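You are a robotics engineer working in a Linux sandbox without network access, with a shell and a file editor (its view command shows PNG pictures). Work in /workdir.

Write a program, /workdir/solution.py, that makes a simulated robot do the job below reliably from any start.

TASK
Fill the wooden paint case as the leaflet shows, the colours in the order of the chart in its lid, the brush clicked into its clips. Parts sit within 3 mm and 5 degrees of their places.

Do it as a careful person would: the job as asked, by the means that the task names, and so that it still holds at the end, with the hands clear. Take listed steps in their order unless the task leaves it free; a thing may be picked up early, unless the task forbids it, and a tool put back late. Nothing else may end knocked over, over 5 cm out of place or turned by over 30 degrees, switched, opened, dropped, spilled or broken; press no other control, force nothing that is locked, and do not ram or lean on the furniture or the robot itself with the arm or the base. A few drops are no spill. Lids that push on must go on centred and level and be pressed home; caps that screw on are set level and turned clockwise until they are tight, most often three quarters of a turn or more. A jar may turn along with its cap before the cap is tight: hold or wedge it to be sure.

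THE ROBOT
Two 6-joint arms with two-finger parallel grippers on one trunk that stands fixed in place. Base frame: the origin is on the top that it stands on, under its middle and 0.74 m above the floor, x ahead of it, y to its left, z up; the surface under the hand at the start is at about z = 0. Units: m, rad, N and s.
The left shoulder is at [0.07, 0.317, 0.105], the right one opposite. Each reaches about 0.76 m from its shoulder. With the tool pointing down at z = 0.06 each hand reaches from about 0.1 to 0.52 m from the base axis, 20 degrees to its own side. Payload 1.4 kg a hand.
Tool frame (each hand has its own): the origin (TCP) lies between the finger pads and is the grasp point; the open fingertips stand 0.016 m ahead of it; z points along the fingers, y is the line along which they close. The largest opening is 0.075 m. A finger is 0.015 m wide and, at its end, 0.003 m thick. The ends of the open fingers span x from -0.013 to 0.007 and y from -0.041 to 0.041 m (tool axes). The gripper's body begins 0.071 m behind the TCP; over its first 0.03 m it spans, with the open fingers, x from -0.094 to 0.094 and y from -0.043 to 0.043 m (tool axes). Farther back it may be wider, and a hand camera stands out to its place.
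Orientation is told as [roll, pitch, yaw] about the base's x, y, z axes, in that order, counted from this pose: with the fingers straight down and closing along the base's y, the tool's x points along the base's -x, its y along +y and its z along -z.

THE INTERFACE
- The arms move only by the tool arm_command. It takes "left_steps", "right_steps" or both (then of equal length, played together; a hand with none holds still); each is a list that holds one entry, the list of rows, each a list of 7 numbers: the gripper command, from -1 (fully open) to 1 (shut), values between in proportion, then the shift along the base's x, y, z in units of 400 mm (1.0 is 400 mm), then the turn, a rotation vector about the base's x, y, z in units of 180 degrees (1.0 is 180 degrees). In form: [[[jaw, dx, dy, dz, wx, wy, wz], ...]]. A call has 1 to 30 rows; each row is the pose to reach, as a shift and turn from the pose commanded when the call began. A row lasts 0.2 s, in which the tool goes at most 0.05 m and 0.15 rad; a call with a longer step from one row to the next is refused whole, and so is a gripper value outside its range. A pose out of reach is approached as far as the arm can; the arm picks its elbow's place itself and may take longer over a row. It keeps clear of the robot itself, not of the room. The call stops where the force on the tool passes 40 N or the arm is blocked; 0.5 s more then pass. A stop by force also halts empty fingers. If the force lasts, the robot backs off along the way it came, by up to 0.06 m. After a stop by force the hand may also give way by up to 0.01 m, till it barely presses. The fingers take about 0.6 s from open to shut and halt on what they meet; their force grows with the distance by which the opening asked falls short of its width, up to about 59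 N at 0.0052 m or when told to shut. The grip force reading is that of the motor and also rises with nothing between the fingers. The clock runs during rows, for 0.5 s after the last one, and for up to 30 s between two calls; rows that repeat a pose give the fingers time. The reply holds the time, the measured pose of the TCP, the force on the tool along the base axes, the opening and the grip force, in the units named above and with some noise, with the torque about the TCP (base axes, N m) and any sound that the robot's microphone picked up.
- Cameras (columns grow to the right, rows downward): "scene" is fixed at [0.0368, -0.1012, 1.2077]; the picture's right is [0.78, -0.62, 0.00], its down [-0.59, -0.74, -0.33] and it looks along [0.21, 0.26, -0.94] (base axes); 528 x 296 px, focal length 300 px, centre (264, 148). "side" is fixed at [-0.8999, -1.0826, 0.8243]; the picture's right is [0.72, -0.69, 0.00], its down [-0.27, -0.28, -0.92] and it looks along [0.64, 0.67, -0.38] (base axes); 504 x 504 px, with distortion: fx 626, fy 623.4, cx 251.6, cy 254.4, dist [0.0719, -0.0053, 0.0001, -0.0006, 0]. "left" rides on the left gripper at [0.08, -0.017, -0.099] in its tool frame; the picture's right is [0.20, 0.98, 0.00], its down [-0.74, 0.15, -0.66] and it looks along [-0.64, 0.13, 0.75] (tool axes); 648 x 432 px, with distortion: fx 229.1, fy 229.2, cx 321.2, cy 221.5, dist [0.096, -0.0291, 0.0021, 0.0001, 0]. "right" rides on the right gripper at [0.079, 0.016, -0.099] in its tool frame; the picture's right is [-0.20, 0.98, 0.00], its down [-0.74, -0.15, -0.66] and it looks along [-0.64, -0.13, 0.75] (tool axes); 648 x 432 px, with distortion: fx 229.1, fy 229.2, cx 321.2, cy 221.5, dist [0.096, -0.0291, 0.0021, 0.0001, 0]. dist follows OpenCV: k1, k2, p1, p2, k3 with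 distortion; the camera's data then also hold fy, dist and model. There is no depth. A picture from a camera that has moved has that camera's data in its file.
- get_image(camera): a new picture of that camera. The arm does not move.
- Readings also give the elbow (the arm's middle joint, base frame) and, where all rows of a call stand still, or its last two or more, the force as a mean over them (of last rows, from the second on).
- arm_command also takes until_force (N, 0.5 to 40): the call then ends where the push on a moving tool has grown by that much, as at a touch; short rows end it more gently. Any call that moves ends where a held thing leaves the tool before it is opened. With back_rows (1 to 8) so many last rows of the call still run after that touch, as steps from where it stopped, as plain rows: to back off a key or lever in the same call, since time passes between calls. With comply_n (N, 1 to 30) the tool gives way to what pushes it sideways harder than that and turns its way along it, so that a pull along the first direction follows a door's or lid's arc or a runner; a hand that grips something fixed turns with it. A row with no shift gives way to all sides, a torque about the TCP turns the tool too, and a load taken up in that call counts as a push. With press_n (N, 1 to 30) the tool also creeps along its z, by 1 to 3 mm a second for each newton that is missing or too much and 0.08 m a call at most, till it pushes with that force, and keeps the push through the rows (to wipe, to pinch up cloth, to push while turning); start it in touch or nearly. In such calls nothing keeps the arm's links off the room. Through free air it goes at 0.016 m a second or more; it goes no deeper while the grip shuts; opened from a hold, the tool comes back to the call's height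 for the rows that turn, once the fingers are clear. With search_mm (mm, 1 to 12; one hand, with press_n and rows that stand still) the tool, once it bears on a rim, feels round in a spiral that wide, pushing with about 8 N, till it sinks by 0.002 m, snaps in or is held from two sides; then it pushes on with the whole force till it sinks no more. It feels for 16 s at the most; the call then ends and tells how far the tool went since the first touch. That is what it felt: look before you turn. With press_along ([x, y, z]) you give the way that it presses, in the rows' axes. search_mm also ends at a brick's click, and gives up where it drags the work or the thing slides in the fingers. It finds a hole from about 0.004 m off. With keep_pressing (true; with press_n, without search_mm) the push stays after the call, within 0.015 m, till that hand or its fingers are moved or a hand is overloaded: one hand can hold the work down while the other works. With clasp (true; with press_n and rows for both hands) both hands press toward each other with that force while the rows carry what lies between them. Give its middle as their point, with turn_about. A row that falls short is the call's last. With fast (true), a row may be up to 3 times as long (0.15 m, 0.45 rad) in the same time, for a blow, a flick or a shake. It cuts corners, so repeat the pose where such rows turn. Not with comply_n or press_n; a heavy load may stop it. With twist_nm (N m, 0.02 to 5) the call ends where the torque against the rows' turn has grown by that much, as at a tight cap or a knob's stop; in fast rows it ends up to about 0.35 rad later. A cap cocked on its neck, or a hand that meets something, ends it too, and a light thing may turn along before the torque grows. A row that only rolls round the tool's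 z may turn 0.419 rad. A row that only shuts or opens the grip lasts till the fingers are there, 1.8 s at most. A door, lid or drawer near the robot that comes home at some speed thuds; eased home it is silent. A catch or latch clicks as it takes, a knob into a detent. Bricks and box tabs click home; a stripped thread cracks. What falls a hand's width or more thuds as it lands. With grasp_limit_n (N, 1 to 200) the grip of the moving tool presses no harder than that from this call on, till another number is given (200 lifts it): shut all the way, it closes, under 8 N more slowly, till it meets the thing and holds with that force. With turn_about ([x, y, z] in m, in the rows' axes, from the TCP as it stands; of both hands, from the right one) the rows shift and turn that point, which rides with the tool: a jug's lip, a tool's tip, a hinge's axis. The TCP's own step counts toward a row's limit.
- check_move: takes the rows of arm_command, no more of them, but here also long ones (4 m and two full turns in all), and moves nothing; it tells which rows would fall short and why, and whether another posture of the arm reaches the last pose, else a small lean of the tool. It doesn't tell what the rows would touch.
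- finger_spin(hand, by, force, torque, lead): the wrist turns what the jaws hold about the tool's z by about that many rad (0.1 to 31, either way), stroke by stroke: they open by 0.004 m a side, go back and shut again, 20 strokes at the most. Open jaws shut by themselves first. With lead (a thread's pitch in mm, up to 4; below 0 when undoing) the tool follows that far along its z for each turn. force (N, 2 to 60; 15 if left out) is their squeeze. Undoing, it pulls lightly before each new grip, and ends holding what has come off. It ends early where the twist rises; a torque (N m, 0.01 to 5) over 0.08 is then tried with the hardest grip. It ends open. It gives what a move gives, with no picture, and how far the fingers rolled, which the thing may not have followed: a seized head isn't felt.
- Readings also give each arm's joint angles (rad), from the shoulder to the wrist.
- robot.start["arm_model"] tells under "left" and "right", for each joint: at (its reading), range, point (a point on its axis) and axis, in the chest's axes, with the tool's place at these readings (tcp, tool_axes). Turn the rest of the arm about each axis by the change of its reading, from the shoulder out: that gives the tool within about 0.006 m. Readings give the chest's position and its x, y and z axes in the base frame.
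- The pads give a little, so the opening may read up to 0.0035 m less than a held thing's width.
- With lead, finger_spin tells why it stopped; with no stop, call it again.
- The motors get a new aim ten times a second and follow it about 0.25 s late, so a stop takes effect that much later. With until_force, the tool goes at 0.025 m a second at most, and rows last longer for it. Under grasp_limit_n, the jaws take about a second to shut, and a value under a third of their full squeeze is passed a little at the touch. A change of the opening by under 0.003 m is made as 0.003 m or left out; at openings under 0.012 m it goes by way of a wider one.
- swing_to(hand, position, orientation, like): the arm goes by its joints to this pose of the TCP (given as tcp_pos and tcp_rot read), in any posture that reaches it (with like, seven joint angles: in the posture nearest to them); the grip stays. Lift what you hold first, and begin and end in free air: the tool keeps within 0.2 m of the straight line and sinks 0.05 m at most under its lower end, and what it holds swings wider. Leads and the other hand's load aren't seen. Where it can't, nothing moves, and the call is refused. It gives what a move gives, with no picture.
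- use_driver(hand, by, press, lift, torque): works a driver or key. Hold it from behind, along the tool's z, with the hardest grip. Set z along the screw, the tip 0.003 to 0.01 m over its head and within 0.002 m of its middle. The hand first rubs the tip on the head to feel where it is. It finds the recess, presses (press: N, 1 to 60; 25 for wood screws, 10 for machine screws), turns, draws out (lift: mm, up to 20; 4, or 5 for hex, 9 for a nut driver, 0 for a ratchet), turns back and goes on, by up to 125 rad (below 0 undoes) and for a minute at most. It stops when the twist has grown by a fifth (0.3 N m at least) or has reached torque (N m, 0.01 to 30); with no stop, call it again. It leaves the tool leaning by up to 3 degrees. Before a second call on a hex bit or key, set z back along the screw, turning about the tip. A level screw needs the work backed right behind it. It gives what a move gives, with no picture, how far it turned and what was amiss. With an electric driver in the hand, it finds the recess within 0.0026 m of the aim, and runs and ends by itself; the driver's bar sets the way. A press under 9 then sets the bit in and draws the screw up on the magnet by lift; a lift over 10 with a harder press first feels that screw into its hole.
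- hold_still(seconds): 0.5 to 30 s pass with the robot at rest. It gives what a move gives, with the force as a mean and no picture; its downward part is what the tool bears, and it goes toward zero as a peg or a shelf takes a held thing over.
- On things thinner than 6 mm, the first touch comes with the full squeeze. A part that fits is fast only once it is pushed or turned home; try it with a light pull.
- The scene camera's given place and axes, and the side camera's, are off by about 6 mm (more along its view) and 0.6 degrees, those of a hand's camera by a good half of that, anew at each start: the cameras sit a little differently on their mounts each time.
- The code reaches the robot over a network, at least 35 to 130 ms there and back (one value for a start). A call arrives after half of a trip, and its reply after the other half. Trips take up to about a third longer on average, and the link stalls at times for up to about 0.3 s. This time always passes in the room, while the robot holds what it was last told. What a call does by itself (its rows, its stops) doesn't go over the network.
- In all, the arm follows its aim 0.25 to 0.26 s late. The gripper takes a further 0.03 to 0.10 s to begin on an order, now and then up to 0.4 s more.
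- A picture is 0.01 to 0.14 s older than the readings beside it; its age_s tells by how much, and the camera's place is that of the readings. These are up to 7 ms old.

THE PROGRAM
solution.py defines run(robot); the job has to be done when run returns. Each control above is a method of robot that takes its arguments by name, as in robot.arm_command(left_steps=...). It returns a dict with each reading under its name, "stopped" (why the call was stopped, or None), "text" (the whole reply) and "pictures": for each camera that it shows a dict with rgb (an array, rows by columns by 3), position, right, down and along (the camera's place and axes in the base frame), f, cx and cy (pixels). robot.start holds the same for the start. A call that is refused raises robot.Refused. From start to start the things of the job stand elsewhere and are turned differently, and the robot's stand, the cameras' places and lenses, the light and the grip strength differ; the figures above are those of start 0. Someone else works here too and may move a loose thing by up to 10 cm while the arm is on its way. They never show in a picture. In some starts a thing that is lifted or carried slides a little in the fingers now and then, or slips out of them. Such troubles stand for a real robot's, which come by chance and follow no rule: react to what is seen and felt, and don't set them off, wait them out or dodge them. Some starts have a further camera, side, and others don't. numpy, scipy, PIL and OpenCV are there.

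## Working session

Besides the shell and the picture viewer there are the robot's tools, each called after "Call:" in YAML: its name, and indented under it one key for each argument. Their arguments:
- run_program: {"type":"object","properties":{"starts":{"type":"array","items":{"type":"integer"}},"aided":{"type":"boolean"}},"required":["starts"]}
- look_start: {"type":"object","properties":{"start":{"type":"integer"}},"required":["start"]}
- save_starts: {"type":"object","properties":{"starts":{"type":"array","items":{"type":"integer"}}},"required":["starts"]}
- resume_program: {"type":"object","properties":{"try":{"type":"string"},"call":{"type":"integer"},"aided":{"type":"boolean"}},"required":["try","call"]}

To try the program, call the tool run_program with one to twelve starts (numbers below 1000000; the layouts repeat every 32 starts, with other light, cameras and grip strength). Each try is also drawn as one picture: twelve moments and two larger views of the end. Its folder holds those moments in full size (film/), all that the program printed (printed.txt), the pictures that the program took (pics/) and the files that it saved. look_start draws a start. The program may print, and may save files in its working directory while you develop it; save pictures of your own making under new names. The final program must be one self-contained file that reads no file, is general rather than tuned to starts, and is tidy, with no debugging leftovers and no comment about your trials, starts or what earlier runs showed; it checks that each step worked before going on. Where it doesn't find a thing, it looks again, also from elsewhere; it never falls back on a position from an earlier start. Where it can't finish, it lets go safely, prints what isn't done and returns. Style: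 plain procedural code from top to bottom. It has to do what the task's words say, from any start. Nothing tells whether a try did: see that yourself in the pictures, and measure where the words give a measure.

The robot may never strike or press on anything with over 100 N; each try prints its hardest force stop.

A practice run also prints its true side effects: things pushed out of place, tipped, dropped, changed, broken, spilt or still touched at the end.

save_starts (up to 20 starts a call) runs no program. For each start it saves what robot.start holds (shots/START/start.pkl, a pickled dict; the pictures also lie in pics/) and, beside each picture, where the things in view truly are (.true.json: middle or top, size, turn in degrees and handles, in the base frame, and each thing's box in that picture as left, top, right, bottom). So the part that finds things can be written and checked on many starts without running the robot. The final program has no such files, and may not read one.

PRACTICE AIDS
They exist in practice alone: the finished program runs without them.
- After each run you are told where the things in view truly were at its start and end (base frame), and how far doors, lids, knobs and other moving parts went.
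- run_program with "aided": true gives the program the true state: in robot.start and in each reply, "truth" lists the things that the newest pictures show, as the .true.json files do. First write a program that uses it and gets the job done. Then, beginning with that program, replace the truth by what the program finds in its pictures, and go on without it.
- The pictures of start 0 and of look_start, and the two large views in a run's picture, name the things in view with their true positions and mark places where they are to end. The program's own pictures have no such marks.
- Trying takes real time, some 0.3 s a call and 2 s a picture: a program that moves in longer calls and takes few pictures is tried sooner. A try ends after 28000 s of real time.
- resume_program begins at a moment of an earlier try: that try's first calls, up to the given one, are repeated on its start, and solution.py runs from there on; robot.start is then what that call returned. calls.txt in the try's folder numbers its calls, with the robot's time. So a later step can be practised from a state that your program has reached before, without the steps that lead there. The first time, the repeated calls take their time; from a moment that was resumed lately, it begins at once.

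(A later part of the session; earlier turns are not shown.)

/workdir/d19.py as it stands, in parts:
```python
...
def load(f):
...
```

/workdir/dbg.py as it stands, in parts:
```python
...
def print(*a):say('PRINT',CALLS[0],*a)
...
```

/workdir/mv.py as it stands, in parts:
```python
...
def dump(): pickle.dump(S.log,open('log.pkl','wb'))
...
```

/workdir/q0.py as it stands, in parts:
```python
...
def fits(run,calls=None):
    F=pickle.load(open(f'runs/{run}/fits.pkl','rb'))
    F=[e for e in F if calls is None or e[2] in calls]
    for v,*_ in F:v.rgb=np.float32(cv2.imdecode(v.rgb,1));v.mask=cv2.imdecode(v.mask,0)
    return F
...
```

```bash
cd /workdir && cat src/f_fit.py; cat src/b_shapes.py
```

```text
# ---------------------------------------------------------------- edges of the things (mm)
# A row holds a point, the edge's direction, the outward direction, and the contrast:
# 1 if the inner side is the brighter, -1 if the darker, 0 if that varies.

def line(a, b, outward, contrast, step=3):
    a, b = np.array(a, float), np.array(b, float)
    length = norm(b - a)
    points = a + np.linspace(1.5, length - 1.5, max(3, int(length / step)))[:, None] * (b - a) / length
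    return np.c_[points * MM, np.tile(np.r_[(b - a) / length, outward, contrast], (len(points), 1))]


def rectangle(x, y, half_x, half_y, z, contrast, step=3):
    return np.vstack([edge for s in (-1, 1) for edge in (
        line([x - half_x, y + s * half_y, z], [x + half_x, y + s * half_y, z], [0, s, 0], contrast, step),
        line([x + s * half_x, y - half_y, z], [x + s * half_x, y + half_y, z], [s, 0, 0], contrast, step))])


def circle(x, y, radius, z, contrast, count=32):
    a = np.arange(count) * 2 * np.pi / count
    c, s, zero = np.cos(a), np.sin(a), 0 * a
    return np.c_[np.c_[x + radius * c, y + radius * s, z + zero] * MM, -s, c, zero, c, s, zero, contrast + zero]


def moved_edges(T, edges):
    return np.c_[apply(T, edges[:, :3]), edges[:, 3:6] @ T[:3, :3].T, edges[:, 6:9] @ T[:3, :3].T, edges[:, 9]]


WELLS = [(30 * k - 90, y) for y in (38, -38) for k in range(7)]
SWATCHES = [(30 * k - 122, z) for z in (114.7, 51.2) for k in range(7)]
BRUSH_OUTLINE = [(-85, 1.55), (-35, 3.85), (41, 3.7), (64, 3.3), (70, 3.95), (77, 2.5), (85, .2)]
CHART_PLANE = LID @ shift(0, 20.6 * MM, 0) @ spin(0, 90.35 * DEG)
EDGES = {
    'case': np.vstack([rectangle(0, 0, 148, 76, 26, 0, 7), rectangle(0, 0, 142.3, 70.1, 26, -1, 7),
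                       line([78, -70, 19.5], [78, 70, 19.5], [-1, 0, 0], 0, 6),
                       rectangle(110, -50, 20.6, 7.6, 19.5, -1, 5),
                       circle(110, 46, 20.6, 19.5, -1, 20), circle(110, -2, 20.6, 19.5, -1, 20)]
                      + [moved_edges(CHART_PLANE, rectangle(x, z, 12.4, 19.7, 0, -1, 9)) for x, z in SWATCHES[:13]]),
    'insert': np.vstack([rectangle(0, 0, 109.4, 69.4, 10, 1, 6)]
                        + [rectangle(x, y, 12.45, 18.4, 10, -1, 6) for x, y in WELLS]),
    'dipper': np.vstack([circle(0, 0, 20, 34, 1), circle(0, 0, 19, 34, -1)]),
    'eraser': np.vstack([rectangle(0, 0, 19.75, 6.65, 25.6, 0, 2)]),
    'brush': np.vstack([line([x, s * r, 0], [next_x, s * next_r, 0], [0, s, 0], 0)
                        for (x, r), (next_x, next_r) in zip(BRUSH_OUTLINE, BRUSH_OUTLINE[1:]) for s in (-1, 1)]
                       + [line([40.6, -3, 3.5], [40.6, 3, 3.5], [1, 0, 0], -1, 1),
                          line([63, -3, 3.1], [63, 3, 3.1], [1, 0, 0], 1, 1),
                          line([-85.2, -2, 0], [-85.2, 2, 0], [-1, 0, 0], 0, 1)]),
}



def solid(corners):
    """Edges of a convex body; each row also holds the normals of the two faces that meet there."""
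    hull = ConvexHull(corners)
    normals, edges = hull.equations[:, :3], []
    for i, j in [(i, j) for i, others in enumerate(hull.neighbors) for j in others
                 if i < j and normals[i] @ normals[j] < .999]:
        edge = line(*hull.points[np.intersect1d(hull.simplices[i], hull.simplices[j])], normals[i] + normals[j], 0)
        edges.append(np.c_[edge, np.tile(np.r_[normals[i], normals[j]], (len(edge), 1))])
    return np.vstack(edges)


def showing(edges, eye):
    """Which edges of a convex body an eye sees: its outline, and the sharp ones within."""
    first, second = (((eye[..., None, :] - edges[:, :3]) * edges[:, k:k + 3]).sum(-1) > 0 for k in (10, 13))
    return (first ^ second) | first & second & ((edges[:, 10:13] * edges[:, 13:]).sum(1) < .5)


SOLIDS = {'pan': solid(np.vstack([grid([-12, 12], [-18, 18], [2, 14.9]), grid([-10, 10], [-18, 18], [0])])),
          'eraser': solid(grid([-19.8, 19.8], [-6.8, 6.8], [.2, 25.8])),
          'dipper': solid(np.vstack([circle(0, 0, 20.1, z, 0, 20)[:, :3] / MM for z in (0, 34)]))}

# The share of a thing's edge points that a picture has to bear out.
SUPPORT = {'case': .55, 'insert': .55, 'pan': .65, 'dipper': .42, 'eraser': .7, 'brush': .6}


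def pan_edges(eye, white):
    """A pan is a slab of paint on a white body; seen from low down, the paint hides the rim behind it."""
    body = SOLIDS['pan'][showing(SOLIDS['pan'], eye), :10]
    edges = [body[body[:, 2] < 14 * MM]]
    for k, (x, y) in enumerate([(12, 18), (18, 12)] * 2):
        side = spin(2, k * np.pi / 2)
        _, out, up = eye @ side[:3, :3] / MM - [0, y, 15]
        rim, z = up > (.3 * out if out > 0 else -out), 15 if out > 0 else 15.9
        if not white or not rim and out < 0:
            edges.append(moved_edges(side, line([2 - x, y - 2, z], [x - 2, y - 2, z],
                                                [0, 1, 0], -1 * (rim or out > 0))))
        if rim:
            edges.append(moved_edges(side, line([-x, y, 14.8], [x, y, 14.8], [0, 1, 0], out < 0 and not white)))
    return np.vstack(edges)


def edges_of(kind, seen, fallen=False, white=False):
    """A thing's edges when it has this pose in the camera's frame; outlines change with the side it is seen from."""
    eye = inv(seen)[:3, 3]
    if fallen:
        return SOLIDS[kind][showing(SOLIDS[kind], eye), :10]
    if kind == 'brush':
        return moved_edges(spin(0, np.arctan2(-eye[1], eye[2])), EDGES[kind])
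    if kind != 'pan':
        return EDGES[kind]
    edges = pan_edges(eye, white)
    return edges[np.abs(edges[:, 3:6] @ eye) < .93 * norm(eye)]


def finger_edges(width):
    edges = []
    for s in (-1, 1):
        def at(x, y, z):
            return [x, s * (width / 2 / MM + y), z]
        knee = at(7.41, 7.07, -12.25)
        edges += [line(at(7.15, 2.41, 15.1), knee, [0, s, 0], -1, 2),
                  line(knee, at(7.83, 17.36, -37.97), [0, s, 0], -1, 2),
                  line(at(-9.5, 0, 10.57), at(-27.5, 0, -13.84), [0, -s, 0], -1, 2),
                  line(at(7.23, -1.1, 14.22), at(7.23, 2.7, 14.22), [0, 0, 1], -1)]
    return np.vstack(edges)


# ---------------------------------------------------------------- fitting a thing's edges to a picture

def pixels(view, P):
    """Pixels of points that are given in the camera's frame."""
    z = np.maximum(P[..., 2], 1e-4)
    x, y = P[..., 0] / z, P[..., 1] / z
    r = np.minimum(x * x + y * y, 3.)
    k1, k2, p1, p2, _ = view.lens
    gain = 1 + r * (k1 + k2 * r)
    return np.stack([x * gain + 2 * p1 * x * y + p2 * (r + 2 * x * x),
                     y * gain + 2 * p2 * x * y + p1 * (r + 2 * y * y)], -1) * view.focal + view.centre


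def project(view, points):
    return pixels(view, apply(inv(view.pose), points))


def on_level(view, uv, z):
    """Where the rays of these pixels meet the height z, and how steeply."""
    rays = cv2.undistortPoints(((np.reshape(uv, (-1, 1, 2)) - view.centre) / view.focal), np.eye(3), view.lens)[:, 0]
    rays = np.c_[rays, np.ones(len(rays))] @ view.pose[:3, :3].T
    return view.pose[:3, 3] + rays * (z - view.pose[2, 3]) / np.minimum(rays[:, 2:], -1e-3), -rays[:, 2] / norm(rays)


def sample(image, uv, border=cv2.BORDER_REPLICATE):
    rows = np.clip(uv, -99, 9999).reshape(-1, uv.shape[-2], 2).astype(np.float32)
    values = cv2.remap(image, rows, None, cv2.INTER_LINEAR, borderMode=border)
    return np.float32(values).reshape(uv.shape[:-1] + image.shape[2:])


def nearest_pixels(view, uv):
    """Rows and columns, kept within the picture."""
    return tuple(np.moveaxis(np.clip(uv[..., ::-1] + .5, 0, np.array(view.mask.shape) - 1).astype(int), -1, 0))


def open_area(view):
    """Mask of the picture without the hand itself."""
    mask = np.pad(np.ones(np.array(view.rgb.shape[:2]) - 8, np.uint8), 4)
    if view.arm:
        points = finger_points(view.width)[:, :3].reshape(2, -1, 8, 3)
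        parts = [finger[k:k + 2].reshape(-1, 3) for finger in points for k in range(len(finger) - 1)]
        for part in parts + [grid([-.096, .003], np.linspace(-.05, .05, 5), [-.057, -.085])]:
            hull = cv2.convexHull(np.int32(np.round(pixels(view, apply(inv(true_mount(view.arm)), part)))))
            cv2.fillConvexPoly(mask, hull, 0)
        mask = cv2.erode(mask, np.ones((5, 5), np.uint8))
    return mask


def in_sight(view, points, blocks=(), gripped=False):
    """Which points the picture shows. The mask is too generous for what lies right between the fingers."""
    if gripped:
        tool, half = view.pose @ inv(true_mount(view.arm)), view.width / 2 / MM
        blocks = blocks + [block((-30, 9), y, (-60, 17), pose=tool)
                           for y in ((half - .5, half + 9), (-half - 9, .5 - half))]
    shrunk = [(pose, half - .0012 - .15 * np.array([r, r, 0]), r) for pose, half, r in blocks]
    seen = gripped | (sample(view.mask, project(view, points), cv2.BORDER_CONSTANT) > 0)
    return seen & (apply(inv(view.pose), points)[:, 2] > .03) & ~hidden(view.pose[None, :3, 3], points, shrunk)[0]


def edge_profiles(view, T, edges, span):
    """Edge strength across each edge point, and how the point moves across with the pose T (in the camera's frame)."""
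    E = moved_edges(T, edges)
    uv = pixels(view, E[:, :3])
    tangent = pixels(view, E[:, :3] + E[:, 3:6] * 1e-4) - uv
    tangent /= norm(tangent)[:, None] + 1e-12
    across = tangent[:, ::-1] * [1, -1]
    across *= np.where(((pixels(view, E[:, :3] + E[:, 6:9] * 1e-4) - uv) * across).sum(1) < 0, -1, 1)[:, None]
    slope = ((pixels(view, apply(T @ motion(np.eye(6) * 1e-5), edges[:, :3])) - uv) * across).sum(2).T / 1e-5
    offsets = np.arange(-span - 1, span + 1.1, .5)
    strip = sum(sample(view.rgb, (uv + k * tangent)[:, None] + offsets[:, None] * across[:, None])
                for k in (-1, 0, 1)) / 3
    step = strip[:, :-4] - strip[:, 4:]
    strength = np.where(edges[:, 9:] == 0, norm(step) / 1.7, step.mean(2) * edges[:, 9:])
    return offsets[2:-2], strength, slope


def fit_edges(view, T, edges, spread):
    """Fit a pose in the camera's frame that is known to within spread (a 6 x 6 root of its covariance).

    Returns the pose, the share of the edge points that were found, and the picture's evidence:
    rows and residuals that weigh a small change of the pose.
    """
    guess = T
    slope = edge_profiles(view, T, edges, 1)[2]
    span = int(np.clip(2.5 * np.percentile(norm(slope @ spread), 90), 3, 40))
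    offsets, strength, slope = edge_profiles(view, T, edges, span)
    best, scale = np.zeros(6), 1.
    for _ in range(1 + int(np.log2(span / 2))):
        width = 1 + 2 * int(span * scale / 6)
        smooth = cv2.dilate(np.sqrt(np.clip(strength, 3, 40)).astype(np.float32), np.ones((1, width), np.uint8))
        tries = np.vstack([best, best + scale * RANDOM.normal(size=(1200, 6))])
        index = np.clip(np.round((tries @ (slope @ spread).T + span) * 2).astype(int), 0, len(offsets) - 1)
        best = tries[(smooth[np.arange(len(edges)), index].mean(1) - .03 * (tries ** 2).sum(1)).argmax()]
        scale /= 2
    T = T @ motion(spread @ best)
    to_prior = np.linalg.inv(spread)
    for span in (3, 2.5, 2, 1.5, 1.5):
        offsets, strength, slope = edge_profiles(view, T, edges, span + .5)
        peaks = (strength[:, 1:-1] >= strength[:, :-2]) & (strength[:, 1:-1] > strength[:, 2:])
        k = (peaks * np.minimum(strength[:, 1:-1], 40) * np.exp(-(offsets[1:-1] / span) ** 2)).argmax(1)
        a, b, c = (strength[np.arange(len(k)), k + j] for j in range(3))
        miss = offsets[k + 1] + .25 * np.clip((a - c) / np.minimum(a - 2 * b + c, -1e-6), -1, 1)
        found = peaks[np.arange(len(k)), k] & (b > 4)
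        weight = found * np.minimum(b / 15, 1) / (1 + (miss / (.45 * span)) ** 2) ** 2
        weight *= min(1, 6 / np.sqrt(len(edges))) / .4 ** 2
        rows = np.c_[slope, edges[:, 9]]
        info = rows.T @ (rows * weight[:, None]) + np.diag([0] * 6 + [1 / .3 ** 2])
        pull = rows.T @ (weight * miss)
        info, pull = (info[:6, :6] - np.outer(info[6, :6], info[6, :6]) / info[6, 6],
                      pull[:6] - info[6, :6] * pull[6] / info[6, 6])
        change = np.linalg.solve(info + to_prior.T @ to_prior, pull - to_prior.T @ to_prior @ twist(inv(guess) @ T))
        T = T @ motion(change)
    root = np.linalg.cholesky(info + np.eye(6)).T
    return Bag(pose=T, support=(found & (np.abs(miss) < 1.2)).mean(), root=root,
               clarity=np.mean(found * np.minimum(b / 20, 1) / (1 + (miss / .6) ** 4)),
               residual=np.linalg.solve(root.T, pull - info @ change))


def adjoint(T):
    """Carries a small motion of the frame T over to the frame that T is given in."""
    A = np.zeros(T.shape[:-2] + (6, 6))
    A[..., :3, :3] = A[..., 3:, 3:] = T[..., :3, :3]
    A[..., :3, 3:] = np.cross(T[..., :3, 3, None], T[..., :3, :3], axis=-2)
    return A


def spread_of(sideways, upward, tilt, turn):
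    return np.diag([sideways * MM, sideways * MM, upward * MM, tilt * DEG, tilt * DEG, turn * DEG])


# ---------------------------------------------------------------- calibration

def calibrate(rounds=3):
    """Adjust the arms' calibration, the cameras' poses and the things' poses to all sightings together."""
    views, sightings = world.views, world.sightings
    bodies = list({id(s.body): s.body for s in sightings if s.body}.values())
    place = {id(x): 60 + 6 * k for k, x in enumerate(views + bodies)}
    for _ in range(rounds):
        spread = np.concatenate([CALIBRATION_SPREAD] * 2 + [VIEW_SPREAD] * len(views) + [BODY_SPREAD] * len(bodies))
        state = np.concatenate([a.cal for a in world.arms] + [v.slip for v in views] + [b.error for b in bodies])
        info, pull = np.diag(spread ** -2.), -state / spread ** 2
        slopes = pose_views()
        for s in sightings:
            view, arm = s.view, s.view.arm
            first = 30 * world.arms.index(arm)
            columns = np.arange(first, first + 30)
            if s.body:
                seen = inv(view.pose) @ s.body.pose
                slope = np.hstack([-adjoint(inv(seen)) @ slopes[id(view)], np.eye(6)])
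                columns = np.r_[columns, place[id(view)] + np.arange(6), place[id(s.body)] + np.arange(6)]
            else:
                seen = inv(true_mount(arm))
                slope = np.c_[np.zeros((6, 24)), -adjoint(inv(seen))]
            s.miss = s.residual - s.root @ twist(inv(s.pose) @ seen)
            slope = s.root @ slope / (1 + s.miss @ s.miss / world.leniency) ** .75
            info[np.ix_(columns, columns)] += slope.T @ slope
            pull[columns] += slope.T @ s.miss / (1 + s.miss @ s.miss / world.leniency) ** .75
        change = np.linalg.solve(info * spread * spread[:, None], pull * spread) * spread
        for k, arm in enumerate(world.arms):
            arm.cal = arm.cal + change[30 * k:30 * k + 30]
        for view in views:
            view.slip = view.slip + change[place[id(view)]:][:6]
        for body in bodies:
            step = change[place[id(body)]:][:6]
            body.pose, body.error = body.pose @ motion(step), body.error + step * (BODY_SPREAD < .01)
        world.leniency = max(12, world.leniency / 3)
    pose_views()


VIEW_SPREAD = np.array([.0004] * 3 + [.0015] * 3)
BODY_SPREAD = np.array([1, 1, .0001, .001, .001, 10])


def pose_views():
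    """Bring the views' poses up to date; returns how each changes with its arm's calibration and its own slip."""
    slopes = {}
    for arm in world.arms:
        views = [v for v in world.views if v.arm is arm]
        if views:
            q, torque, way, slip = (np.array([getattr(v, key) for v in views])
                                    for key in ('q', 'torque', 'way', 'slip'))
            poses = np.array([links(arm.base @ motion(cal[18:24]), q + joint_errors(cal, torque, way))[-1]
                              @ motion(slip) @ arm.mount @ motion(cal[24:])
                              for cal in arm.cal + np.vstack([np.zeros(30), np.eye(30) * 1e-6])])
            change = twist(inv(poses[0]) @ poses[1:]) / 1e-6
            for k, view in enumerate(views):
                view.pose = poses[0, k]
                slopes[id(view)] = np.c_[change[:, k].T, adjoint(inv(true_mount(arm)))]
    return slopes


def paint_patches(view):
    """Plain patches of the size of a pan's paint: their rough poses and colours."""
    smooth = cv2.GaussianBlur(np.sqrt(np.float32(view.rgb) + 10) * 2, (0, 0), .8)
    ripple = np.sqrt((cv2.Sobel(smooth, cv2.CV_32F, 1, 0) ** 2 + cv2.Sobel(smooth, cv2.CV_32F, 0, 1) ** 2).sum(2))
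    patches = []
    for limit in (3, 5, 8, 13):
        _, labels, stats, _ = cv2.connectedComponentsWithStats(np.uint8(ripple < limit), connectivity=4)
        for k in np.flatnonzero((stats[:, 4] > 20) & (stats[:, 4] < 9000)):
            x, y, w, h, _ = stats[k]
            inside = labels[y:y + h, x:x + w] == k
            grown = cv2.dilate(np.pad(np.uint8(inside), 2), np.ones((3, 3), np.uint8))
            contour = max(cv2.findContours(grown, cv2.RETR_EXTERNAL, cv2.CHAIN_APPROX_NONE)[0],
                          key=len)[:, 0] + [x - 2, y - 2]
            points, steep = on_level(view, contour, .016)
            points = np.float32(points[:, :2] / MM)
            centre, (a, b), angle = cv2.minAreaRect(points)
            short, long = sorted((a, b))
            pose = flat(centre[0] * MM, centre[1] * MM, (angle + 90 * (a > b)) * DEG)
            if (steep.min() > .4 and 12 < short < 28 and max(23, 1.2 * short) < long < 42
                    and cv2.contourArea(points) > .78 * a * b and view.mask[y:y + h, x:x + w][inside].all()
                    and all(norm((pose - p.pose)[:2, 3]) > .012 for p in patches)):
                patches.append(Bag(pose=pose, colour=np.median(view.rgb[y:y + h, x:x + w][inside], 0)))
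    return patches


# ---------------------------------------------------------------- shapes for keeping clear (mm)

def block(x, y, z, rounding=0, pose=np.eye(4)):
    """A box given by its three ranges, with its upright edges rounded."""
    span = np.array([x, y, z]) * MM
    return pose @ shift(*span.mean(1)), np.ptp(span, axis=1) / 2, rounding * MM


LID = shift(0, 76 * MM, 28 * MM) @ spin(0, -15 * DEG)
SHEET = spin(1, 30 * DEG)
MAST = shift(0, 0, 75 * MM) @ spin(1, -19 * DEG)
BLOCKS = {
    'case': [block((-148, 148), (-76, -70), (0, 26)), block((-148, 148), (70, 78), (0, 28)),
             block((-148, -142), (-76, 76), (0, 26)), block((142, 148), (-76, 76), (0, 26)),
             block((78, 148), (-76, 76), (0, 20)), block((-148, 148), (-76, 76), (0, 6.5)),
             block((-148, 148), (20, 24), (0, 153), pose=LID),
             block((-148, 148), (0, 24), (0, 6), pose=LID), block((-148, 148), (0, 24), (146, 153), pose=LID),
             block((-148, -142), (0, 24), (0, 153), pose=LID), block((142, 148), (0, 24), (0, 153), pose=LID)],
    'insert': [block((-109.4, 109.4), (-69.4, 69.4), (0, 10)),
               block((-38, -22), (-7.5, 7.5), (10, 31)), block((22, 38), (-7.5, 7.5), (10, 31))],
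    'pan': [block((-12, 12), (-18, 18), (0, 16))],
    'dipper': [block((-20, 20), (-20, 20), (0, 34), 20)],
    'eraser': [block((-20, 20), (-7, 7), (0, 26))],
    'brush': [block((-85, 85), (-4, 4), (-4, 4))],
    'rest': [block((-38, 38), (-15, 15), (0, 6)), block((-37, -26), (-15, 15), (0, 16)),
             block((26, 37), (-15, 15), (0, 16))],
    'leaflet': [block((-3, 60), (-215, 215), (0, 340), pose=SHEET), block((50, 200), (-215, 215), (0, 90)),
                block((100, 200), (-215, 215), (0, 180))],
    'stand': [block((-55, 55), (-55, 55), (0, 60), 55), block((-38, 38), (-38, 38), (0, 125), 38),
              block((-35, 35), (-35, 35), (0, 520), 35, MAST), block((-220, -50), (-80, 80), (530, 750)),
              block((15, 105), (195, 405), (0, 12)), block((15, 105), (-405, -195), (0, 12)),
              block((15, 105), (255, 345), (0, 140), 45), block((15, 105), (-345, -255), (0, 140), 45)],
}

FINGER = np.array([[x, y, -h, .3 + .035 * (h + 16)]
                   for h in (-16, -12, -8, -4, 0, 6, 12, 20, 29, 38, 46, 52, 62)
                   for x in np.linspace(np.interp(h, [-16, 0, 20, 37, 46, 52], [-5, -17, -32, -47, -62, -96]),
                                        np.interp(h, [-16, 20, 55], [7.3, 8, 11]), 4)
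                   for y in (0, np.interp(h, [-16, 12, 38, 50], [2.6, 7, 17.4, 21]))]) * MM
PALM = np.array([[x, y, -77, 10] for x in (-87, -67, -47, -26, -5) for y in (-36, -12, 12, 36)]
                + [[-78, y, -98, 20] for y in (-12, 12)] + [[-44, 0, -h, 34] for h in (108, 130, 152, 174, 196)]) * MM
CAMERA_BALLS = np.array([[86, -17, -107, 18]] + [[x, -x / 5, x / 9 - 119, 10] for x in range(-6, 75, 13)]) * MM
LINK_BALLS = {1: np.array([[0, 0, z, 52] for z in (125, 170, 215, 264)]) * MM,
              2: np.array([[x, 0, 60, 46] for x in (40, 80, 120, 160, 200, 245)]) * MM,
              3: np.array([[0, 0, -74, 40], [62, 0, -74, 43], [55, 0, -25, 38]]) * MM}


def finger_points(width):
    finger = FINGER + np.multiply.outer(width, [[0, .5, 0, 0]])
    return np.concatenate([finger * [1, -1, 1, 1], finger], -2)


def surface_points(kind):
    points = []
    for pose, half, rounding in BLOCKS[kind]:
        p = grid(*[np.linspace(-h, h, 2 + int(h / .011)) for h in half])
        if rounding:
            p[:, :2] *= np.minimum(1, rounding / (norm(p[:, :2]) + 1e-9))[:, None]
        points.append(apply(pose, p))
    return np.vstack(points)


def placed(kind, pose):
    return [(pose @ T, half, rounding) for T, half, rounding in BLOCKS[kind]]


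def as_balls(points):
    return np.concatenate([points, 0 * points[..., :1]], -1)


def distances(balls, blocks, horizon=.03):
    """Least distance of each set of balls (x, y, z, radius) from the blocks, up to a horizon."""
    every = balls.reshape(-1, 4)
    x, y, z, radius = np.ascontiguousarray(every.T)
    least = np.full(len(every), horizon)
    for pose, half, rounding in blocks:
        extent = np.abs(pose[:3, :3]) @ half + horizon
        near = np.flatnonzero(np.abs(x - pose[0, 3]) - radius < extent[0])
        near = near[(np.abs(y[near] - pose[1, 3]) - radius[near] < extent[1])
                    & (z[near] - pose[2, 3] - radius[near] < extent[2])]
        d = np.abs((every[near, :3] - pose[:3, 3]) @ pose[:3, :3]) - half + [rounding, rounding, 0]
        side = np.hypot(np.maximum(d[:, 0], 0), np.maximum(d[:, 1], 0)) + np.minimum(d[:, :2].max(1), 0) - rounding
        gap = np.hypot(np.maximum(side, 0), np.maximum(d[:, 2], 0)) + np.minimum(np.maximum(side, d[:, 2]), 0)
        least[near] = np.minimum(least[near], gap - radius[near])
    return least.reshape(balls.shape[:-1]).min(-1)


def arm_balls(arm, q, width, load=None):
    """Balls that cover the links, the hand, and the fingers with the points of their load."""
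    frames = links(true_base(arm), q + joint_errors(arm.cal, gravity(q), arm.way))

    def carried(frame, balls):
        centres = apply(frame, balls[..., :3])
        return np.concatenate([centres, np.broadcast_to(balls[..., 3:], centres.shape[:-1] + (1,))], -1)

    hand = np.vstack([PALM, CAMERA_BALLS * [1, arm.side, 1, 1]])
    tips = carried(frames[-1], finger_points(width))
    if load is not None:
        tips = np.concatenate([tips, carried(frames[-1], as_balls(load))], -2)
    return np.concatenate([carried(frames[k], b) for k, b in LINK_BALLS.items()], -2), carried(frames[-1], hand), tips


BASES = [block((12, 108), (y - 118, y + 118), (0, 64)) for y in (-300, 300)]


def own_room(arm, body, hand, tips):
    """How far the hand is from where the robot refuses to move it: near its bases, its shoulder and its upper arm."""
    outer = np.concatenate([hand, tips[:, ::5]], -2)
    room = distances(outer, BASES, .06)
    outer[:, len(PALM):hand.shape[1], 3] -= .016
    shoulder = norm(outer[..., :3] - arm.base[:3, 3] - [0, 0, .114]) - .081
    upper_arm = norm(outer[:, None, :, :3] - body[:, :4, None, :3]).min(1) - .06
    return np.minimum(room, (np.minimum(shoulder, upper_arm) - outer[..., 3]).min(1)) - arm.caution


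def rooms(arm, q, width, blocks, load=None):
    """Room that is left at each posture, beside the blocks and above the table; negative beyond a joint limit."""
    room, width = np.full((len(q), 2), -1.), np.broadcast_to(width, len(q))
    valid = np.flatnonzero(((q >= LOWER) & (q <= UPPER)).all(-1))
    for k in range(0, len(valid), 500):
        part = valid[k:k + 500]
        body, hand, tips = arm_balls(arm, q[part], width[part], load)
        balls = np.concatenate([body, hand, tips], -2)
        room[part, 0] = np.minimum(distances(balls, blocks), own_room(arm, body, hand, tips))
        room[part, 1] = (balls[:, 4:, 2] - balls[:, 4:, 3]).min(-1)
    return room


def clearance(arm, q, width, blocks):
    return rooms(arm, q, width, blocks).min(1)
```

```bash
cd /workdir && grep -n "def measure" -A42 src/g_find.py; cat q0.py; cat zn.py; cat dbg.py; ls runs | tail -15; df -h /workdir | tail -1
```

```text
from p0 import *
exec(open('dbg.py').read().split('def wrap')[0]);say=print
def replay(s):
    lay_out();st,log,r=pickle.load(open(f'runs/007_start{s}/log.pkl','rb'));setup(st);first_glance(Bag(start=st))
    for h,p,way,aim,q,tr in log:
        a=world.arms[h=='right'];a.way=way;world.views.append(as_view(p,a))
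    TRUE.clear()
    for f in glob.glob(f'shots/{s}/pics/*.true.json'):
        for t in json.load(open(f))['things']:TRUE[t['name']]=t
    calibrate_on_colours()
    for v in world.views:extend_table(v)
    identify(world.views);world.robot=Bag(clock=0);calibrate_on_things()
def crop(v,pose,kind,half=40,k=3,txt='',more=()):
    c=project(v,pose[None,:3,3]+[0,0,.01])[0];c=np.int32(np.clip(c,half,np.array([648,432])-half))
    im=u8(cv2.resize(np.float32(v.rgb[c[1]-half:c[1]+half,c[0]-half:c[0]+half]),None,fx=k,fy=k,interpolation=cv2.INTER_CUBIC))
    for P,kd,col in [(pose,kind,(0,255,0))]+[(P,kd,(255,0,255)) for P,kd in more]:
      if kd:
        for u in (project(v,apply(P,edges_of(kd,inv(v.pose)@P)[:,:3]))-c+half+.5)*k-.5:
            if np.abs(u).max()<2000:cv2.circle(im,tuple(np.int32(u*16)),10,col,-1,cv2.LINE_AA,4)
    cv2.putText(im,txt,(2,12),0,.42,(0,255,255),1);return im
def best_views(pose,n,but=None):
    q=sight_quality(np.array([v.pose for v in world.views]),pose[None,:3,3]+[0,0,.03],tall_blocks(but))[:,0];return [world.views[k] for k in np.argsort(-q)[:n]]
def restore(f):
    d,T=pickle.load(open(f,'rb'));vars(world).update(d);TRUE.clear();TRUE.update(T);world.robot=Bag(clock=0)
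    for v in world.views:v.rgb=None if v.rgb is None else np.float32(v.rgb)
    for a in world.arms:a.caution=getattr(a,'caution',0)
    for t in world.things.values():vars(t).update({k:x for k,x in dict(last=None,body=None,held=False,fallen=False,holds_tried=[],unseen=1,slides=0,dropped=False).items() if not hasattr(t,k)})
def fits(run,calls=None):
    F=pickle.load(open(f'runs/{run}/fits.pkl','rb'))
    F=[e for e in F if calls is None or e[2] in calls]
    for v,*_ in F:v.rgb=np.float32(cv2.imdecode(v.rgb,1));v.mask=cv2.imdecode(v.mask,0)
    return F
def draw(e,box=None,k=2,over=True):
    v,tag,c,F=e;x0,y0,x1,y1=box or (0,0,648,300)
    im=u8(cv2.resize(np.float32(v.rgb[y0:y1,x0:x1]),None,fx=k,fy=k,interpolation=cv2.INTER_CUBIC))
    for n,kd,g,P,s,sh in F if over else []:
        if P is not None:
            for u in (pixels(v,apply(P,edges_of(kd.strip('!'),P,'!' in kd)[:,:3]))-[x0,y0]+.5)*k-.5:
                if np.abs(u).max()<3000:cv2.circle(im,tuple(np.int32(u*16)),10,(0,255,0) if s>SUPPORT[kd.strip('!')] else (0,0,255),-1,cv2.LINE_AA,4)
    cv2.putText(im,f'{tag} c{c} '+' '.join(f'{n[:3]} {s:.2f}' for n,kd,g,P,s,sh in F if s is not None),(2,12),0,.45,(0,255,255),1);return im
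def show(ims,cols):cv2.imwrite('v/a.png',mont(ims,cols))
def misses(view,T,edges,reach=2.):
    offsets,strength,slope=edge_profiles(view,T,edges,reach+.5)
    peaks=(strength[:,1:-1]>=strength[:,:-2])&(strength[:,1:-1]>strength[:,2:])
    k=(peaks*np.minimum(strength[:,1:-1],40)*np.exp(-(offsets[1:-1]/reach)**2)).argmax(1)
    a,b,c=(strength[np.arange(len(k)),k+j] for j in range(3))
    miss=offsets[k+1]+.25*np.clip((a-c)/np.minimum(a-2*b+c,-1e-6),-1,1);found=peaks[np.arange(len(k)),k]&(b>4)
    return miss,found*np.minimum(b/15,1),slope,b
def tune(items,model,p,sd,rounds=8):
    # items: [view,T_cam,blocks,spread]; model(p,eye)->edges (same rows for all p)
    p=np.array(p,float)
    for r in range(rounds):
        H=np.diag(np.array(sd,float)**-2.);g=np.zeros(len(p));tot=[]
        for it in items:
            v,T,bl,sp=it;eye=inv(T)[:3,3];E=model(p,eye);ok=in_sight(v,apply(v.pose@T,E[:,:3]),bl)
            if ok.sum()<16:continue
            E=E[ok];m,w,S,_=misses(v,T,E,3 if r<2 else 2);w=w/(1+(m/(1.2 if r<3 else .6))**2)**2
            Jp=np.array([((model(p+1e-3*e,eye)[ok,:3]-E[:,:3])*S[:,:3]).sum(1)/1e-3 for e in np.eye(len(p))]).T
            A=np.c_[S,E[:,9]];W=inv(sp);P0=np.zeros((7,7));P0[:6,:6]=W.T@W*.16;P0[6,6]=2
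            AA=A.T@(A*w[:,None])+P0;AJ=A.T@(Jp*w[:,None]);Am=A.T@(w*m)
            H+=Jp.T@(Jp*w[:,None])-AJ.T@np.linalg.solve(AA,AJ);g+=Jp.T@(w*m)-AJ.T@np.linalg.solve(AA,Am);it.append((AA,AJ,Am));tot.append(np.median(np.abs(m[w>.05])))
        d=np.linalg.solve(H,g);p+=d
        for it in items:
            if len(it)>4:AA,AJ,Am=it.pop();it[1]=it[1]@motion(np.linalg.solve(AA,Am-AJ@d)[:6])
    print('p',np.round(p,2).tolist(),'sd',np.round(.3*np.sqrt(np.diag(inv(H))),2).tolist(),'miss',np.round(np.mean(tot),3),len(tot));return p
from s5 import *
restore('runs/026_start311/end.pkl')
F=fits('026_start311',(652,657,669,674,680,688,701,718))+fits('025_start275',(545,547,550,600))
ims=[]
for e in F:
    v,tag,c,R=e;R=[r for r in R if r[0]=='eraser' and r[3] is not None][:1];uv=np.int32(pixels(v,apply(R[0][3],[[0,0,.015]]))[0])
    ims.append(draw((v,'',c,R),(uv[0]-55,uv[1]-65,uv[0]+55,uv[1]+55),3))
show(ims,4)

import pickle,time
np.set_printoptions(precision=1,suppress=True,linewidth=170,legacy='1.25')
TRUE={};CALLS=[0];LOG=[];FITS=[];TAG=[''];LAST=[0];JL=[];SEEN=set()
CAP=[1400]
def say(*a):open('log.txt','a').write(' '.join(str(x) for x in a)+'\n')
class Enough(BaseException):pass
class Spy:
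    def __init__(s,r):s.r=r;s.start=r.start;s.Refused=r.Refused;s.keep(r.start);s.clock=0
    def keep(s,rep):
        for t in rep.get('truth') or []:TRUE[t['name']]=t
    def __getattr__(s,n):
        def f(**k):
            if CALLS[0]>CAP[0]:raise Enough()
            rep=getattr(s.r,n)(**k);CALLS[0]+=1;s.keep(rep);s.clock=rep.get('clock',s.clock)
            odd=[l for l in rep.get('text','').split('\n') if n!='get_image' and not l.startswith(('left_','right_','clock','chest','left joints allow','right joints allow','stops so far','head pan')) and l.strip()]+[k for k in rep if k not in SEEN and not SEEN.add(k) and CALLS[0]>3 and k!='taken' and 'mean' not in k and 'allow' not in k]
            if rep.get('stopped') or odd:say('   !!',CALLS[0],str(rep.get('stopped'))[:70],str(odd)[:200])
            return rep
        return f
def tname(t):return {'case':'wooden paint case','insert':'white pan insert'}.get(t.name,t.name+' paint pan')
def tpose(t):
    x=TRUE.get(tname(t));return None if x is None else flat(*x['centre'][:2],x['yaw']*DEG,x['centre'][2]-{'case':.013,'insert':.0155,'pan':.008}[t.kind])
def mmdeg(T):return twist(T)*np.r_[[1e3]*3,[1/DEG]*3]
def slim(v):
    w=Bag(**{k:x for k,x in vars(v).items() if k not in('pans','to_edge','edge_pixels','telling','busy')});w.hand=v.arm.name;w.arm=None
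    w.rgb=cv2.imencode('.jpg',v.rgb.astype(np.uint8),[1,97,cv2.IMWRITE_JPEG_SAMPLING_FACTOR,cv2.IMWRITE_JPEG_SAMPLING_FACTOR_444])[1];w.mask=cv2.imencode('.png',v.mask)[1];w.labels=None;return w
def save(tag,pix=False):
    d=dict(vars(world));d['robot']=None;R=[(v,v.rgb,v.mask,v.labels) for v in world.views]
    for v,r,m,l in R:
        if pix and r is not None:v.rgb=r.astype(np.uint8)
        else:v.rgb=v.mask=v.labels=None
    pickle.dump((d,TRUE),open(tag+'.pkl','wb'))
    for v,r,m,l in R:v.rgb,v.mask,v.labels=r,m,l
def report():
    P=[(t,tpose(t)) for t in world.things.values() if t.pose is not None and tpose(t) is not None]
    if len(P)>3:
        A=np.array([T[:2,3] for t,T in P]);B=np.array([t.pose[:2,3] for t,T in P]);ok=norm(A-B)<.04
        a,b=(A-A[ok].mean(0))@[1,1j],(B-B[ok].mean(0))@[1,1j];ang=np.angle((b*a.conj())[ok].sum());e=np.abs(a*np.exp(1j*ang)-b)*1e3
        say('  err median',np.median(e).round(1),'bad',[(t.name,x.round(1)) for (t,T),x in zip(P,e) if x>2.5])
    say('  views',len(world.views),'missing',[t.name for t in world.things.values() if t.pose is None],'clock',world.robot.clock,'calls',CALLS[0],'cpu',round(time.process_time()),'MB',__import__('resource').getrusage(0).ru_maxrss//1024)
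def wrap(name):
    def deco(g):
        f=globals()[name];globals()[name]=lambda *a,**k:g(f,*a,**k)
    return deco
@wrap('measure')
def _(f,view,thing,pose,spread):
    r=f(view,thing,pose,spread)
    if TAG[0]:
        if LAST[0] is not view:LAST[0]=view;FITS.append((slim(view),TAG[0],CALLS[0],[]))
        FITS[-1][3].append((thing.name,thing.kind+'!'*bool(thing.fallen),inv(view.pose)@pose,r and r.pose,r and r.support,r and r.share));thing.dbg=r and (round(r.support,2),round(r.share,2))
    return r
@wrap('play')
def _(f,arm,*a,**k):
    r=f(arm,*a,**k);JL.append((CALLS[0],arm.name,arm.aim,arm.q,arm.force,np.array(r[arm.name+'_ft_torque']),arm.width));return r
def rel(t):
    H=world.things[SEATS[t.name].parent].pose@SEATS[t.name].home
    return min((mmdeg(inv(H)@t.pose@S) for S in TURNS[t.kind]),key=lambda x:norm(x[3:]))
def f1(x):return '['+' '.join('%.1f'%v for v in x)+']'
@wrap('look_at_load')
def _(f,arm):
    t=arm.held;old=t.gripped;v=f(arm);F=FITS[-1][3]
    say('   c%d load'%CALLS[0],[x[4] and round(x[4],2) for x in F[:2]],'SLID'*(old is not t.gripped),f1(mmdeg(t.in_hand@inv(old))),'w%.1f'%(arm.width*1e3),'F',f1(arm.force));return v
@wrap('locate')
def _(f,view,thing,*a):
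    old=thing.pose;r=f(view,thing,*a);h=view.arm.held
    say('   c%d loc'%CALLS[0],thing.name,getattr(thing,'dbg',0),f1(mmdeg(inv(old)@thing.pose)) if r else 'FAILED','rel '+f1(rel(h)) if h else '');return r
@wrap('lose')
def _(f,t):say('   LOST',t.name,getattr(t,'dbg',0));f(t)
@wrap('plan_pick')
def _(f,t,*a,**k):
    TAG[0]=t.name;t0=time.process_time();p=f(t,*a,**k)
    say(t.name,'call',CALLS[0],p and (p.arm.name,round(p.cost,1),'w',round(p.grip['width']*1e3),'lean',round(np.arcsin((t.pose@p.hold)[2,0])/DEG),'FALLEN'*bool(t.fallen),'via spot' if p.spots else ''),'%.1fs'%(time.process_time()-t0));return p
@wrap('off_seat')
def _(f,t,pose):
    r=f(t,pose)
    if t.held:say('   c%d IN'%CALLS[0],t.name,f1([r[0]*1e3,r[1]*1e3,r[2]/DEG]),'ok' if r[0]<.007 and r[1]<.0043 else 'MISSED')
    return r
@wrap('click_in')
def _(f,arm,tools):r=f(arm,tools);say('   c%d CLICK'%CALLS[0],r);return r
@wrap('put_in')
def _(f,arm):
    r=f(arm)
    if not r:say('   NO WAY IN')
    return r
@wrap('seek')
def _(f,t):say('   SEEK',t.name,CALLS[0]);TAG[0]='seek';f(t);say('   found',t.pose is not None)
@wrap('slide_case')
def _(f,goal):
    c=world.things['case'];say('SLIDE',CALLS[0],f1(mmdeg(inv(c.pose)@goal)),[t.name for t in in_the_way(goal)]);f(goal);say('   slid',f1(mmdeg(inv(goal)@c.pose)))
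@wrap('better_case_pose')
def _(f,t):t0=time.process_time();r=f(t);say('   better case pose',r is not None,'%.1fs'%(time.process_time()-t0));return r
@wrap('check_seat')
def _(f,view,t):
    r=f(view,t);par=world.things[SEATS[t.name].parent];F=[x for x in FITS[-1][3] if x[0]==t.name and x[3] is not None][-2:]
    say('   c%d seat'%CALLS[0],t.name,t.done,'n%d'%len(view),'' if r else 'OPEN',*['%.2f/%.2f %s'%(x[4],x[5],f1(mmdeg(inv(x[2])@x[3])[:5])) for x in F],
        'TRUE '+f1(mmdeg(inv(tpose(par)@SEATS[t.name].home)@tpose(t))[:3]) if tpose(t) is not None and tpose(par) is not None else '');return r
@wrap('drag')
def _(f,t,p):say('DRAG',CALLS[0],t.name,round(p.cost,1),truly(t));f(t,p);say('   dragged',truly(t))
@wrap('survey')
def _(f):f();report();save('survey',True)
def print(*a):say('PRINT',CALLS[0],*a)
@wrap('run')
def _(f,robot):
    try:f(Spy(robot));report()
    except Enough:say('CAP');report()
    except Exception:
        import traceback;say('CRASH',traceback.format_exc())
    finally:finish();save('end')
def finish():
    pickle.dump(FITS,open('fits.pkl','wb'));pickle.dump(JL,open('joints.pkl','wb'));say('DONE',len(contents()),[n for n in SEATS if not world.things[n].done])
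def truly(t):
    x=TRUE.get(tname(t));c=tpose(world.things['case'])
    return '' if x is None else 'true %s tilt %s in case frame %s'%(x['centre'],x.get('tilt'),f1(apply(inv(c),[x['centre']])[0]*1e3) if c is not None else '')
@wrap('search_fallen')
def _(f,t,views,lying):
    t0=time.process_time();P,sc=f(t,views,lying);tag='fallen%d'%CALLS[0];save(tag);pickle.dump((t.name,[slim(v) for v in views],P,sc),open(tag+'v.pkl','wb'))
    say('   c%d FALLEN'%CALLS[0],t.name,lying.__name__[6:],round(sc,2),P is not None and (f1(P[:3,3]*1e3),'up',f1(P[2,:3])),'last',f1(t.last[:3,3]*1e3),truly(t),'%.1fs'%(time.process_time()-t0));return P,sc
@wrap('carry_on')
def _(f,t):
    if not any(a.held for a in world.arms):save('at%d'%CALLS[0])
    f(t)
@wrap('slide_in')
def _(f,arm,tools,lead):
    n=len(JL);f(arm,tools,lead);say('   pecks',[f1((true_tool(arm,j[3])-tools[DIPPED])[:3,3]*1e3) for j in JL[n:]])
@wrap('set_down')
def _(f,arm,spots):t=arm.held;f(arm,spots);say('   c%d DOWN'%CALLS[0],t.name,t.fallen,truly(t))
def resume(robot,f):
    d,T=pickle.load(open(f,'rb'));vars(world).update(d);TRUE.update(T);world.robot=Spy(robot)
    world.heard='';world.case_shift=getattr(world,'case_shift',np.zeros(3));note(robot.start)
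@wrap('attempt')
def _(f,step,*a):
    def g(*a):
        try:step(*a)
        except Trouble:raise
        except Exception:
            import traceback;say('CRASH',traceback.format_exc()[-900:]);raise
    f(g,*a)
@wrap('note')
def _(f,reply):
    for a in world.arms:a.force=np.array(reply[a.name+'_contact_force'])
    return f(reply)
025_start286
025_start287
025_start290
026_start300
026_start301
026_start302
026_start303
026_start304
026_start305
026_start306
026_start307
026_start308
026_start309
026_start311
026_start312
/dev/vda        252G  8.1G   74G  10% /
```

```bash
cd /workdir && grep -n "def measure" src/*.py; grep -n "def measure" -B2 -A50 src/e_view.py src/h_survey.py | cut -d- -f2- | cut -c1-150; cat s5.py | head -20; cat mk.sh; cat ed.py
```

```text
src/h_survey.py:23:def measure(view, thing, pose, spread):
21-
22-
src/h_survey.py:23:def measure(view, thing, pose, spread):
24-    """Fit a thing that is thought to be at this pose; None if too little of it is in sight."""
25-    if thing.kind == 'brush':
26-        pose = by_ferrule(view, pose)
27-    edges = edges_of(thing.kind, inv(view.pose) @ pose, thing.fallen, thing.name == 'white')
28-    for pan in [pan for pan in contents() if pan.kind == 'pan' and thing.kind == 'insert']:
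29-        home = SEATS[pan.name].home
30-        own = edges_of('pan', inv(view.pose) @ pose @ home, white=pan.name == 'white')
31-        covered = (np.abs(edges[:, :2] - home[:2, 3]) < [.014, .02]).all(1)
32-        edges = np.vstack([edges[~covered], moved_edges(home, own[own[:, 2] > 14 * MM][::3])])
33-    blocks = standing(skip=[thing.name]) + placed(thing.kind, pose)
34-    seen = in_sight(view, apply(pose, edges[:, :3]), blocks, thing.held and thing.kind in SMALL)
35-    if seen.sum() < 16:
36-        return None
37-    fit = fit_edges(view, inv(view.pose) @ pose, edges[seen], spread)
38-    fit.view, fit.share, fit.place = view, seen.mean(), view.pose @ fit.pose
39-    return fit
40-
41-
42-def missing():
43-    return [thing for thing in world.things.values()
44-            if thing.pose is None and thing.kind in SUPPORT and not thing.fallen]
45-
46-
47-def shows_pan(fit):
48-    """Whether a pan stands where a picture seems to show a dipper's rim."""
49-    ray = apply(fit.pose, [[0, 0, .034]])[0]
50-    return any(norm(np.cross(apply(pan.seen, [[0, 0, .016]])[0], ray)) < .012 * norm(ray) for pan in fit.view.pans)
51-
52-
53-def find_thing(thing, views):
54-    """Search for a thing by its colours, and make sure of it by its edges."""
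55-    height = .017 * (thing.kind == 'brush')
56-    pose, score = search(thing, views, height)
57-    if score < {'dipper': .85, 'eraser': .82, 'brush': .7}.get(thing.kind, .75):
58-        return None
59-    nearest = sorted(views, key=lambda view: norm((view.pose - pose)[:3, 3]))[:7]
60-    fits = [measure(view, thing, pose, spread_of(4, 1.5, .5, 4)) for view in nearest]
61-    fits = [fit for fit in fits if fit and fit.share > .3 and fit.support > SUPPORT[thing.kind]]
62-    if len(fits) <= 2 * sum(shows_pan(fit) for fit in fits if thing.kind == 'dipper'):
63-        return None
64-    return level(max(fits, key=lambda fit: fit.share * fit.support).place, height)
65-
66-
67-def find_lost_brush(thing, views):
68-    """Off its rest the brush may lie at any height and slant, which takes views from several sides."""
69-    pose, score = search(thing, views, .012, loose=True) if len(views) > 2 else (None, 0)
70-    if score < .82:
71-        return None
72-    return level(pose, .004) if pose[2, 3] < .011 else level(pose, pose[2, 3]) @ spin(1, -np.arcsin(pose[2, 0]))
73-
from q0 import *
import sys,re
def at(run,c):
    n=max(int(re.findall(r'at(\d+)',f)[0]) for f in glob.glob(f'runs/{run}/at*.pkl') if int(re.findall(r'at(\d+)',f)[0])<=c);restore(f'runs/{run}/at{n}.pkl');return n
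def closest(arm,q,w,skip):
    b,h,t=arm_balls(arm,q[None],np.array([w]));out=[]
    for nm,B in(('body',b[0]),('hand',h[0]),('tips',t[0])):
        for th in world.things.values():
            if th.pose is None or th.name in skip:continue
            for k,bl in enumerate(placed(th.kind,th.pose)):
                d=distances(B[:,None],[bl]);i=d.argmin()
                if d[i]<.006:out.append((round(d[i]*1e3,1),nm,th.name,k,(apply(inv(true_tool(arm,q)),B[i:i+1,:3])[0]*1e3).round().astype(int).tolist()))
    return sorted(out)[:3]
if __name__=='__main__':
    run='018_start1';JL=pickle.load(open(f'runs/{run}/joints.pkl','rb'))
    for name,cs in(('pink',(161,162,165,173,174,175)),('purple',(193,194,197,206,207))):
        at(run,cs[0])
        for j in JL:
            if j[0] in cs:
                arm=world.arms[j[1]=='right'];print(name,j[0],j[4],j[5]*100,closest(arm,j[3],j[6]+.001,[name]))
#!/bin/bash
cd /workdir; cat src/[a-z]_*.py | python3 -c "
import sys,re
s=sys.stdin.read()
s=re.sub(r'\n{4,}','\n\n\n',s)
s=re.sub(r'(?<=[^\n])\n\n(?=def |class |# -----)','\n\n\n',s)
s=re.sub(r'(# -{20}[^\n]*)\n\n\n',r'\1\n\n',s)
sys.stdout.write(s)" > lib.py; cat lib.py "$@" > solution.py
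def sub(f,a,b):
    import glob
    f=glob.glob('/workdir/src/'+f+'_*.py')[0];s=open(f).read();assert s.count(a)==1,(f,s.count(a),a);open(f,'w').write(s.replace(a,b,1))
def cut(f,a,b,new):
    import glob
    f=glob.glob('/workdir/src/'+f+'_*.py')[0];s=open(f).read();i=s.index(a);j=s.index(b,i+1) if b else len(s);open(f,'w').write(s[:i]+new+s[j:])
```

```bash
cd /workdir && cat > zo.py <<'EOF'
from s5 import *
import sys
# collect held-eraser pictures: entries whose first two fits are the eraser's
out=[]
for run in sorted(glob.glob('runs/02[456]_start*')):
    run=run[5:]
    try:F=pickle.load(open(f'runs/{run}/fits.pkl','rb'))
    except Exception as e:print(run,e);continue
    log=open(f'runs/{run}/log.txt').read()
    loads={int(x) for x in re.findall(r'c(\d+) load',log)}
    seats={int(x) for x in re.findall(r'c(\d+) seat eraser',log)}
    keep=[]
    for e in F:
        if any(r[0]=='eraser' for r in e[3]):
            kind='load' if e[2] in loads and e[3][0][0]=='eraser' else 'seat' if e[2] in seats else 'other'
            keep.append((kind,e))
    out.append((run,keep))
    print(run,[sum(k==x for k,e in keep) for x in('load','seat','other')],end='; ')
pickle.dump(out,open('erasers.pkl','wb'))
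EOF
python3 zo.py; grep -n "eraser" src/*.py | cut -c1-170
```

```text
024_start256 [6, 2, 27]; 024_start257 [7, 2, 33]; 024_start258 [6, 1, 42]; 024_start259 [11, 2, 35]; 024_start260 [8, 2, 40]; 024_start261 [9, 6, 44]; 024_start262 [7, 4, 25]; 024_start263 [7, 2, 39]; 024_start265 [4, 2, 29]; 024_start280 [4, 1, 45]; 024_start281 [7, 2, 40]; 024_start282 [6, 2, 30]; 025_start258 [6, 2, 40]; 025_start262 [6, 2, 25]; 025_start269 [5, 2, 46]; 025_start275 [20, 4, 41]; 025_start278 [6, 2, 34]; 025_start280 [Errno 2] No such file or directory: 'runs/025_start280/fits.pkl'
025_start283 [5, 2, 42]; 025_start284 [9, 2, 42]; 025_start285 [7, 2, 33]; 025_start286 [4, 2, 31]; 025_start287 [7, 2, 25]; 025_start290 [6, 2, 42]; 026_start300 [5, 2, 31]; 026_start301 [5, 2, 43]; 026_start302 [8, 3, 45]; 026_start303 [4, 2, 41]; 026_start304 [7, 2, 24]; 026_start305 [5, 2, 32]; 026_start306 [4, 2, 30]; 026_start307 [22, 8, 45]; 026_start308 [7, 2, 24]; 026_start309 [4, 2, 37]; 026_start311 [26, 2, 44]; 026_start312 [4, 2, 46]; src/a_geom.py:1:"""Fill the paint case: insert, pans in the chart's order, dippers, eraser, brush.
src/b_shapes.py:24:    'eraser': [block((-20, 20), (-7, 7), (0, 26))],
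src/c_grips.py:61:    'eraser': grips_at(0, 16, 14, [0]) + grips_at(0, 16, 40, [90], 2.5),
src/c_grips.py:67:TURNS = {'pan': HALF_TURNS, 'insert': HALF_TURNS, 'eraser': HALF_TURNS,
src/c_grips.py:69:SQUEEZE = {'pan': 35, 'insert': 35, 'dipper': 30, 'eraser': 20, 'brush': 40}
src/c_grips.py:71:SMALL = ('pan', 'dipper', 'eraser')
src/c_grips.py:90:    turns = np.where(np.abs(up).argmax(-1) < 2, 1, 2 * (up[..., 2] < 0) * (kind != 'eraser'))
src/f_fit.py:42:    'eraser': np.vstack([rectangle(0, 0, 19.75, 6.65, 25.6, 0, 2)]),
src/f_fit.py:70:          'eraser': solid(grid([-19.8, 19.8], [-6.8, 6.8], [.2, 25.8])),
src/f_fit.py:74:SUPPORT = {'case': .55, 'insert': .55, 'pan': .65, 'dipper': .42, 'eraser': .7, 'brush': .6}
src/g_find.py:35:    'eraser': [probes(np.vstack([outline(16, 3, 25), outline(16, 3, 12, 2)]), PINK),
src/g_find.py:213:    wrong = np.isin(np.arange(7), {'pan': [TABLE, WOOD, PINK, GREEN], 'eraser': [TABLE, PALE, GREEN],
src/g_find.py:254:    """Positive if most of the views show the eraser's colour at its middle."""
src/g_find.py:329:        shown = (pink_shown if thing.kind == 'eraser' else top_shown)(thing, views, pose)
src/h_survey.py:57:    if score < {'dipper': .85, 'eraser': .82, 'brush': .7}.get(thing.kind, .75):
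src/i_plan.py:30:         'eraser': seat('eraser', 'case', (110, -50, 7.6), (0, 180), 8, 9.4, 18),
src/j_handle.py:297:    if fit.support > (.85 if thing.kind == 'eraser' else .68):
src/z_run.py:5:    names = ['case', 'leaflet', 'rest', 'insert', *CHART, 'first dipper', 'second dipper', 'eraser', 'brush']
src/z_run.py:23:        if thing.kind == 'eraser' and pose[2, 2] < -.5:
```

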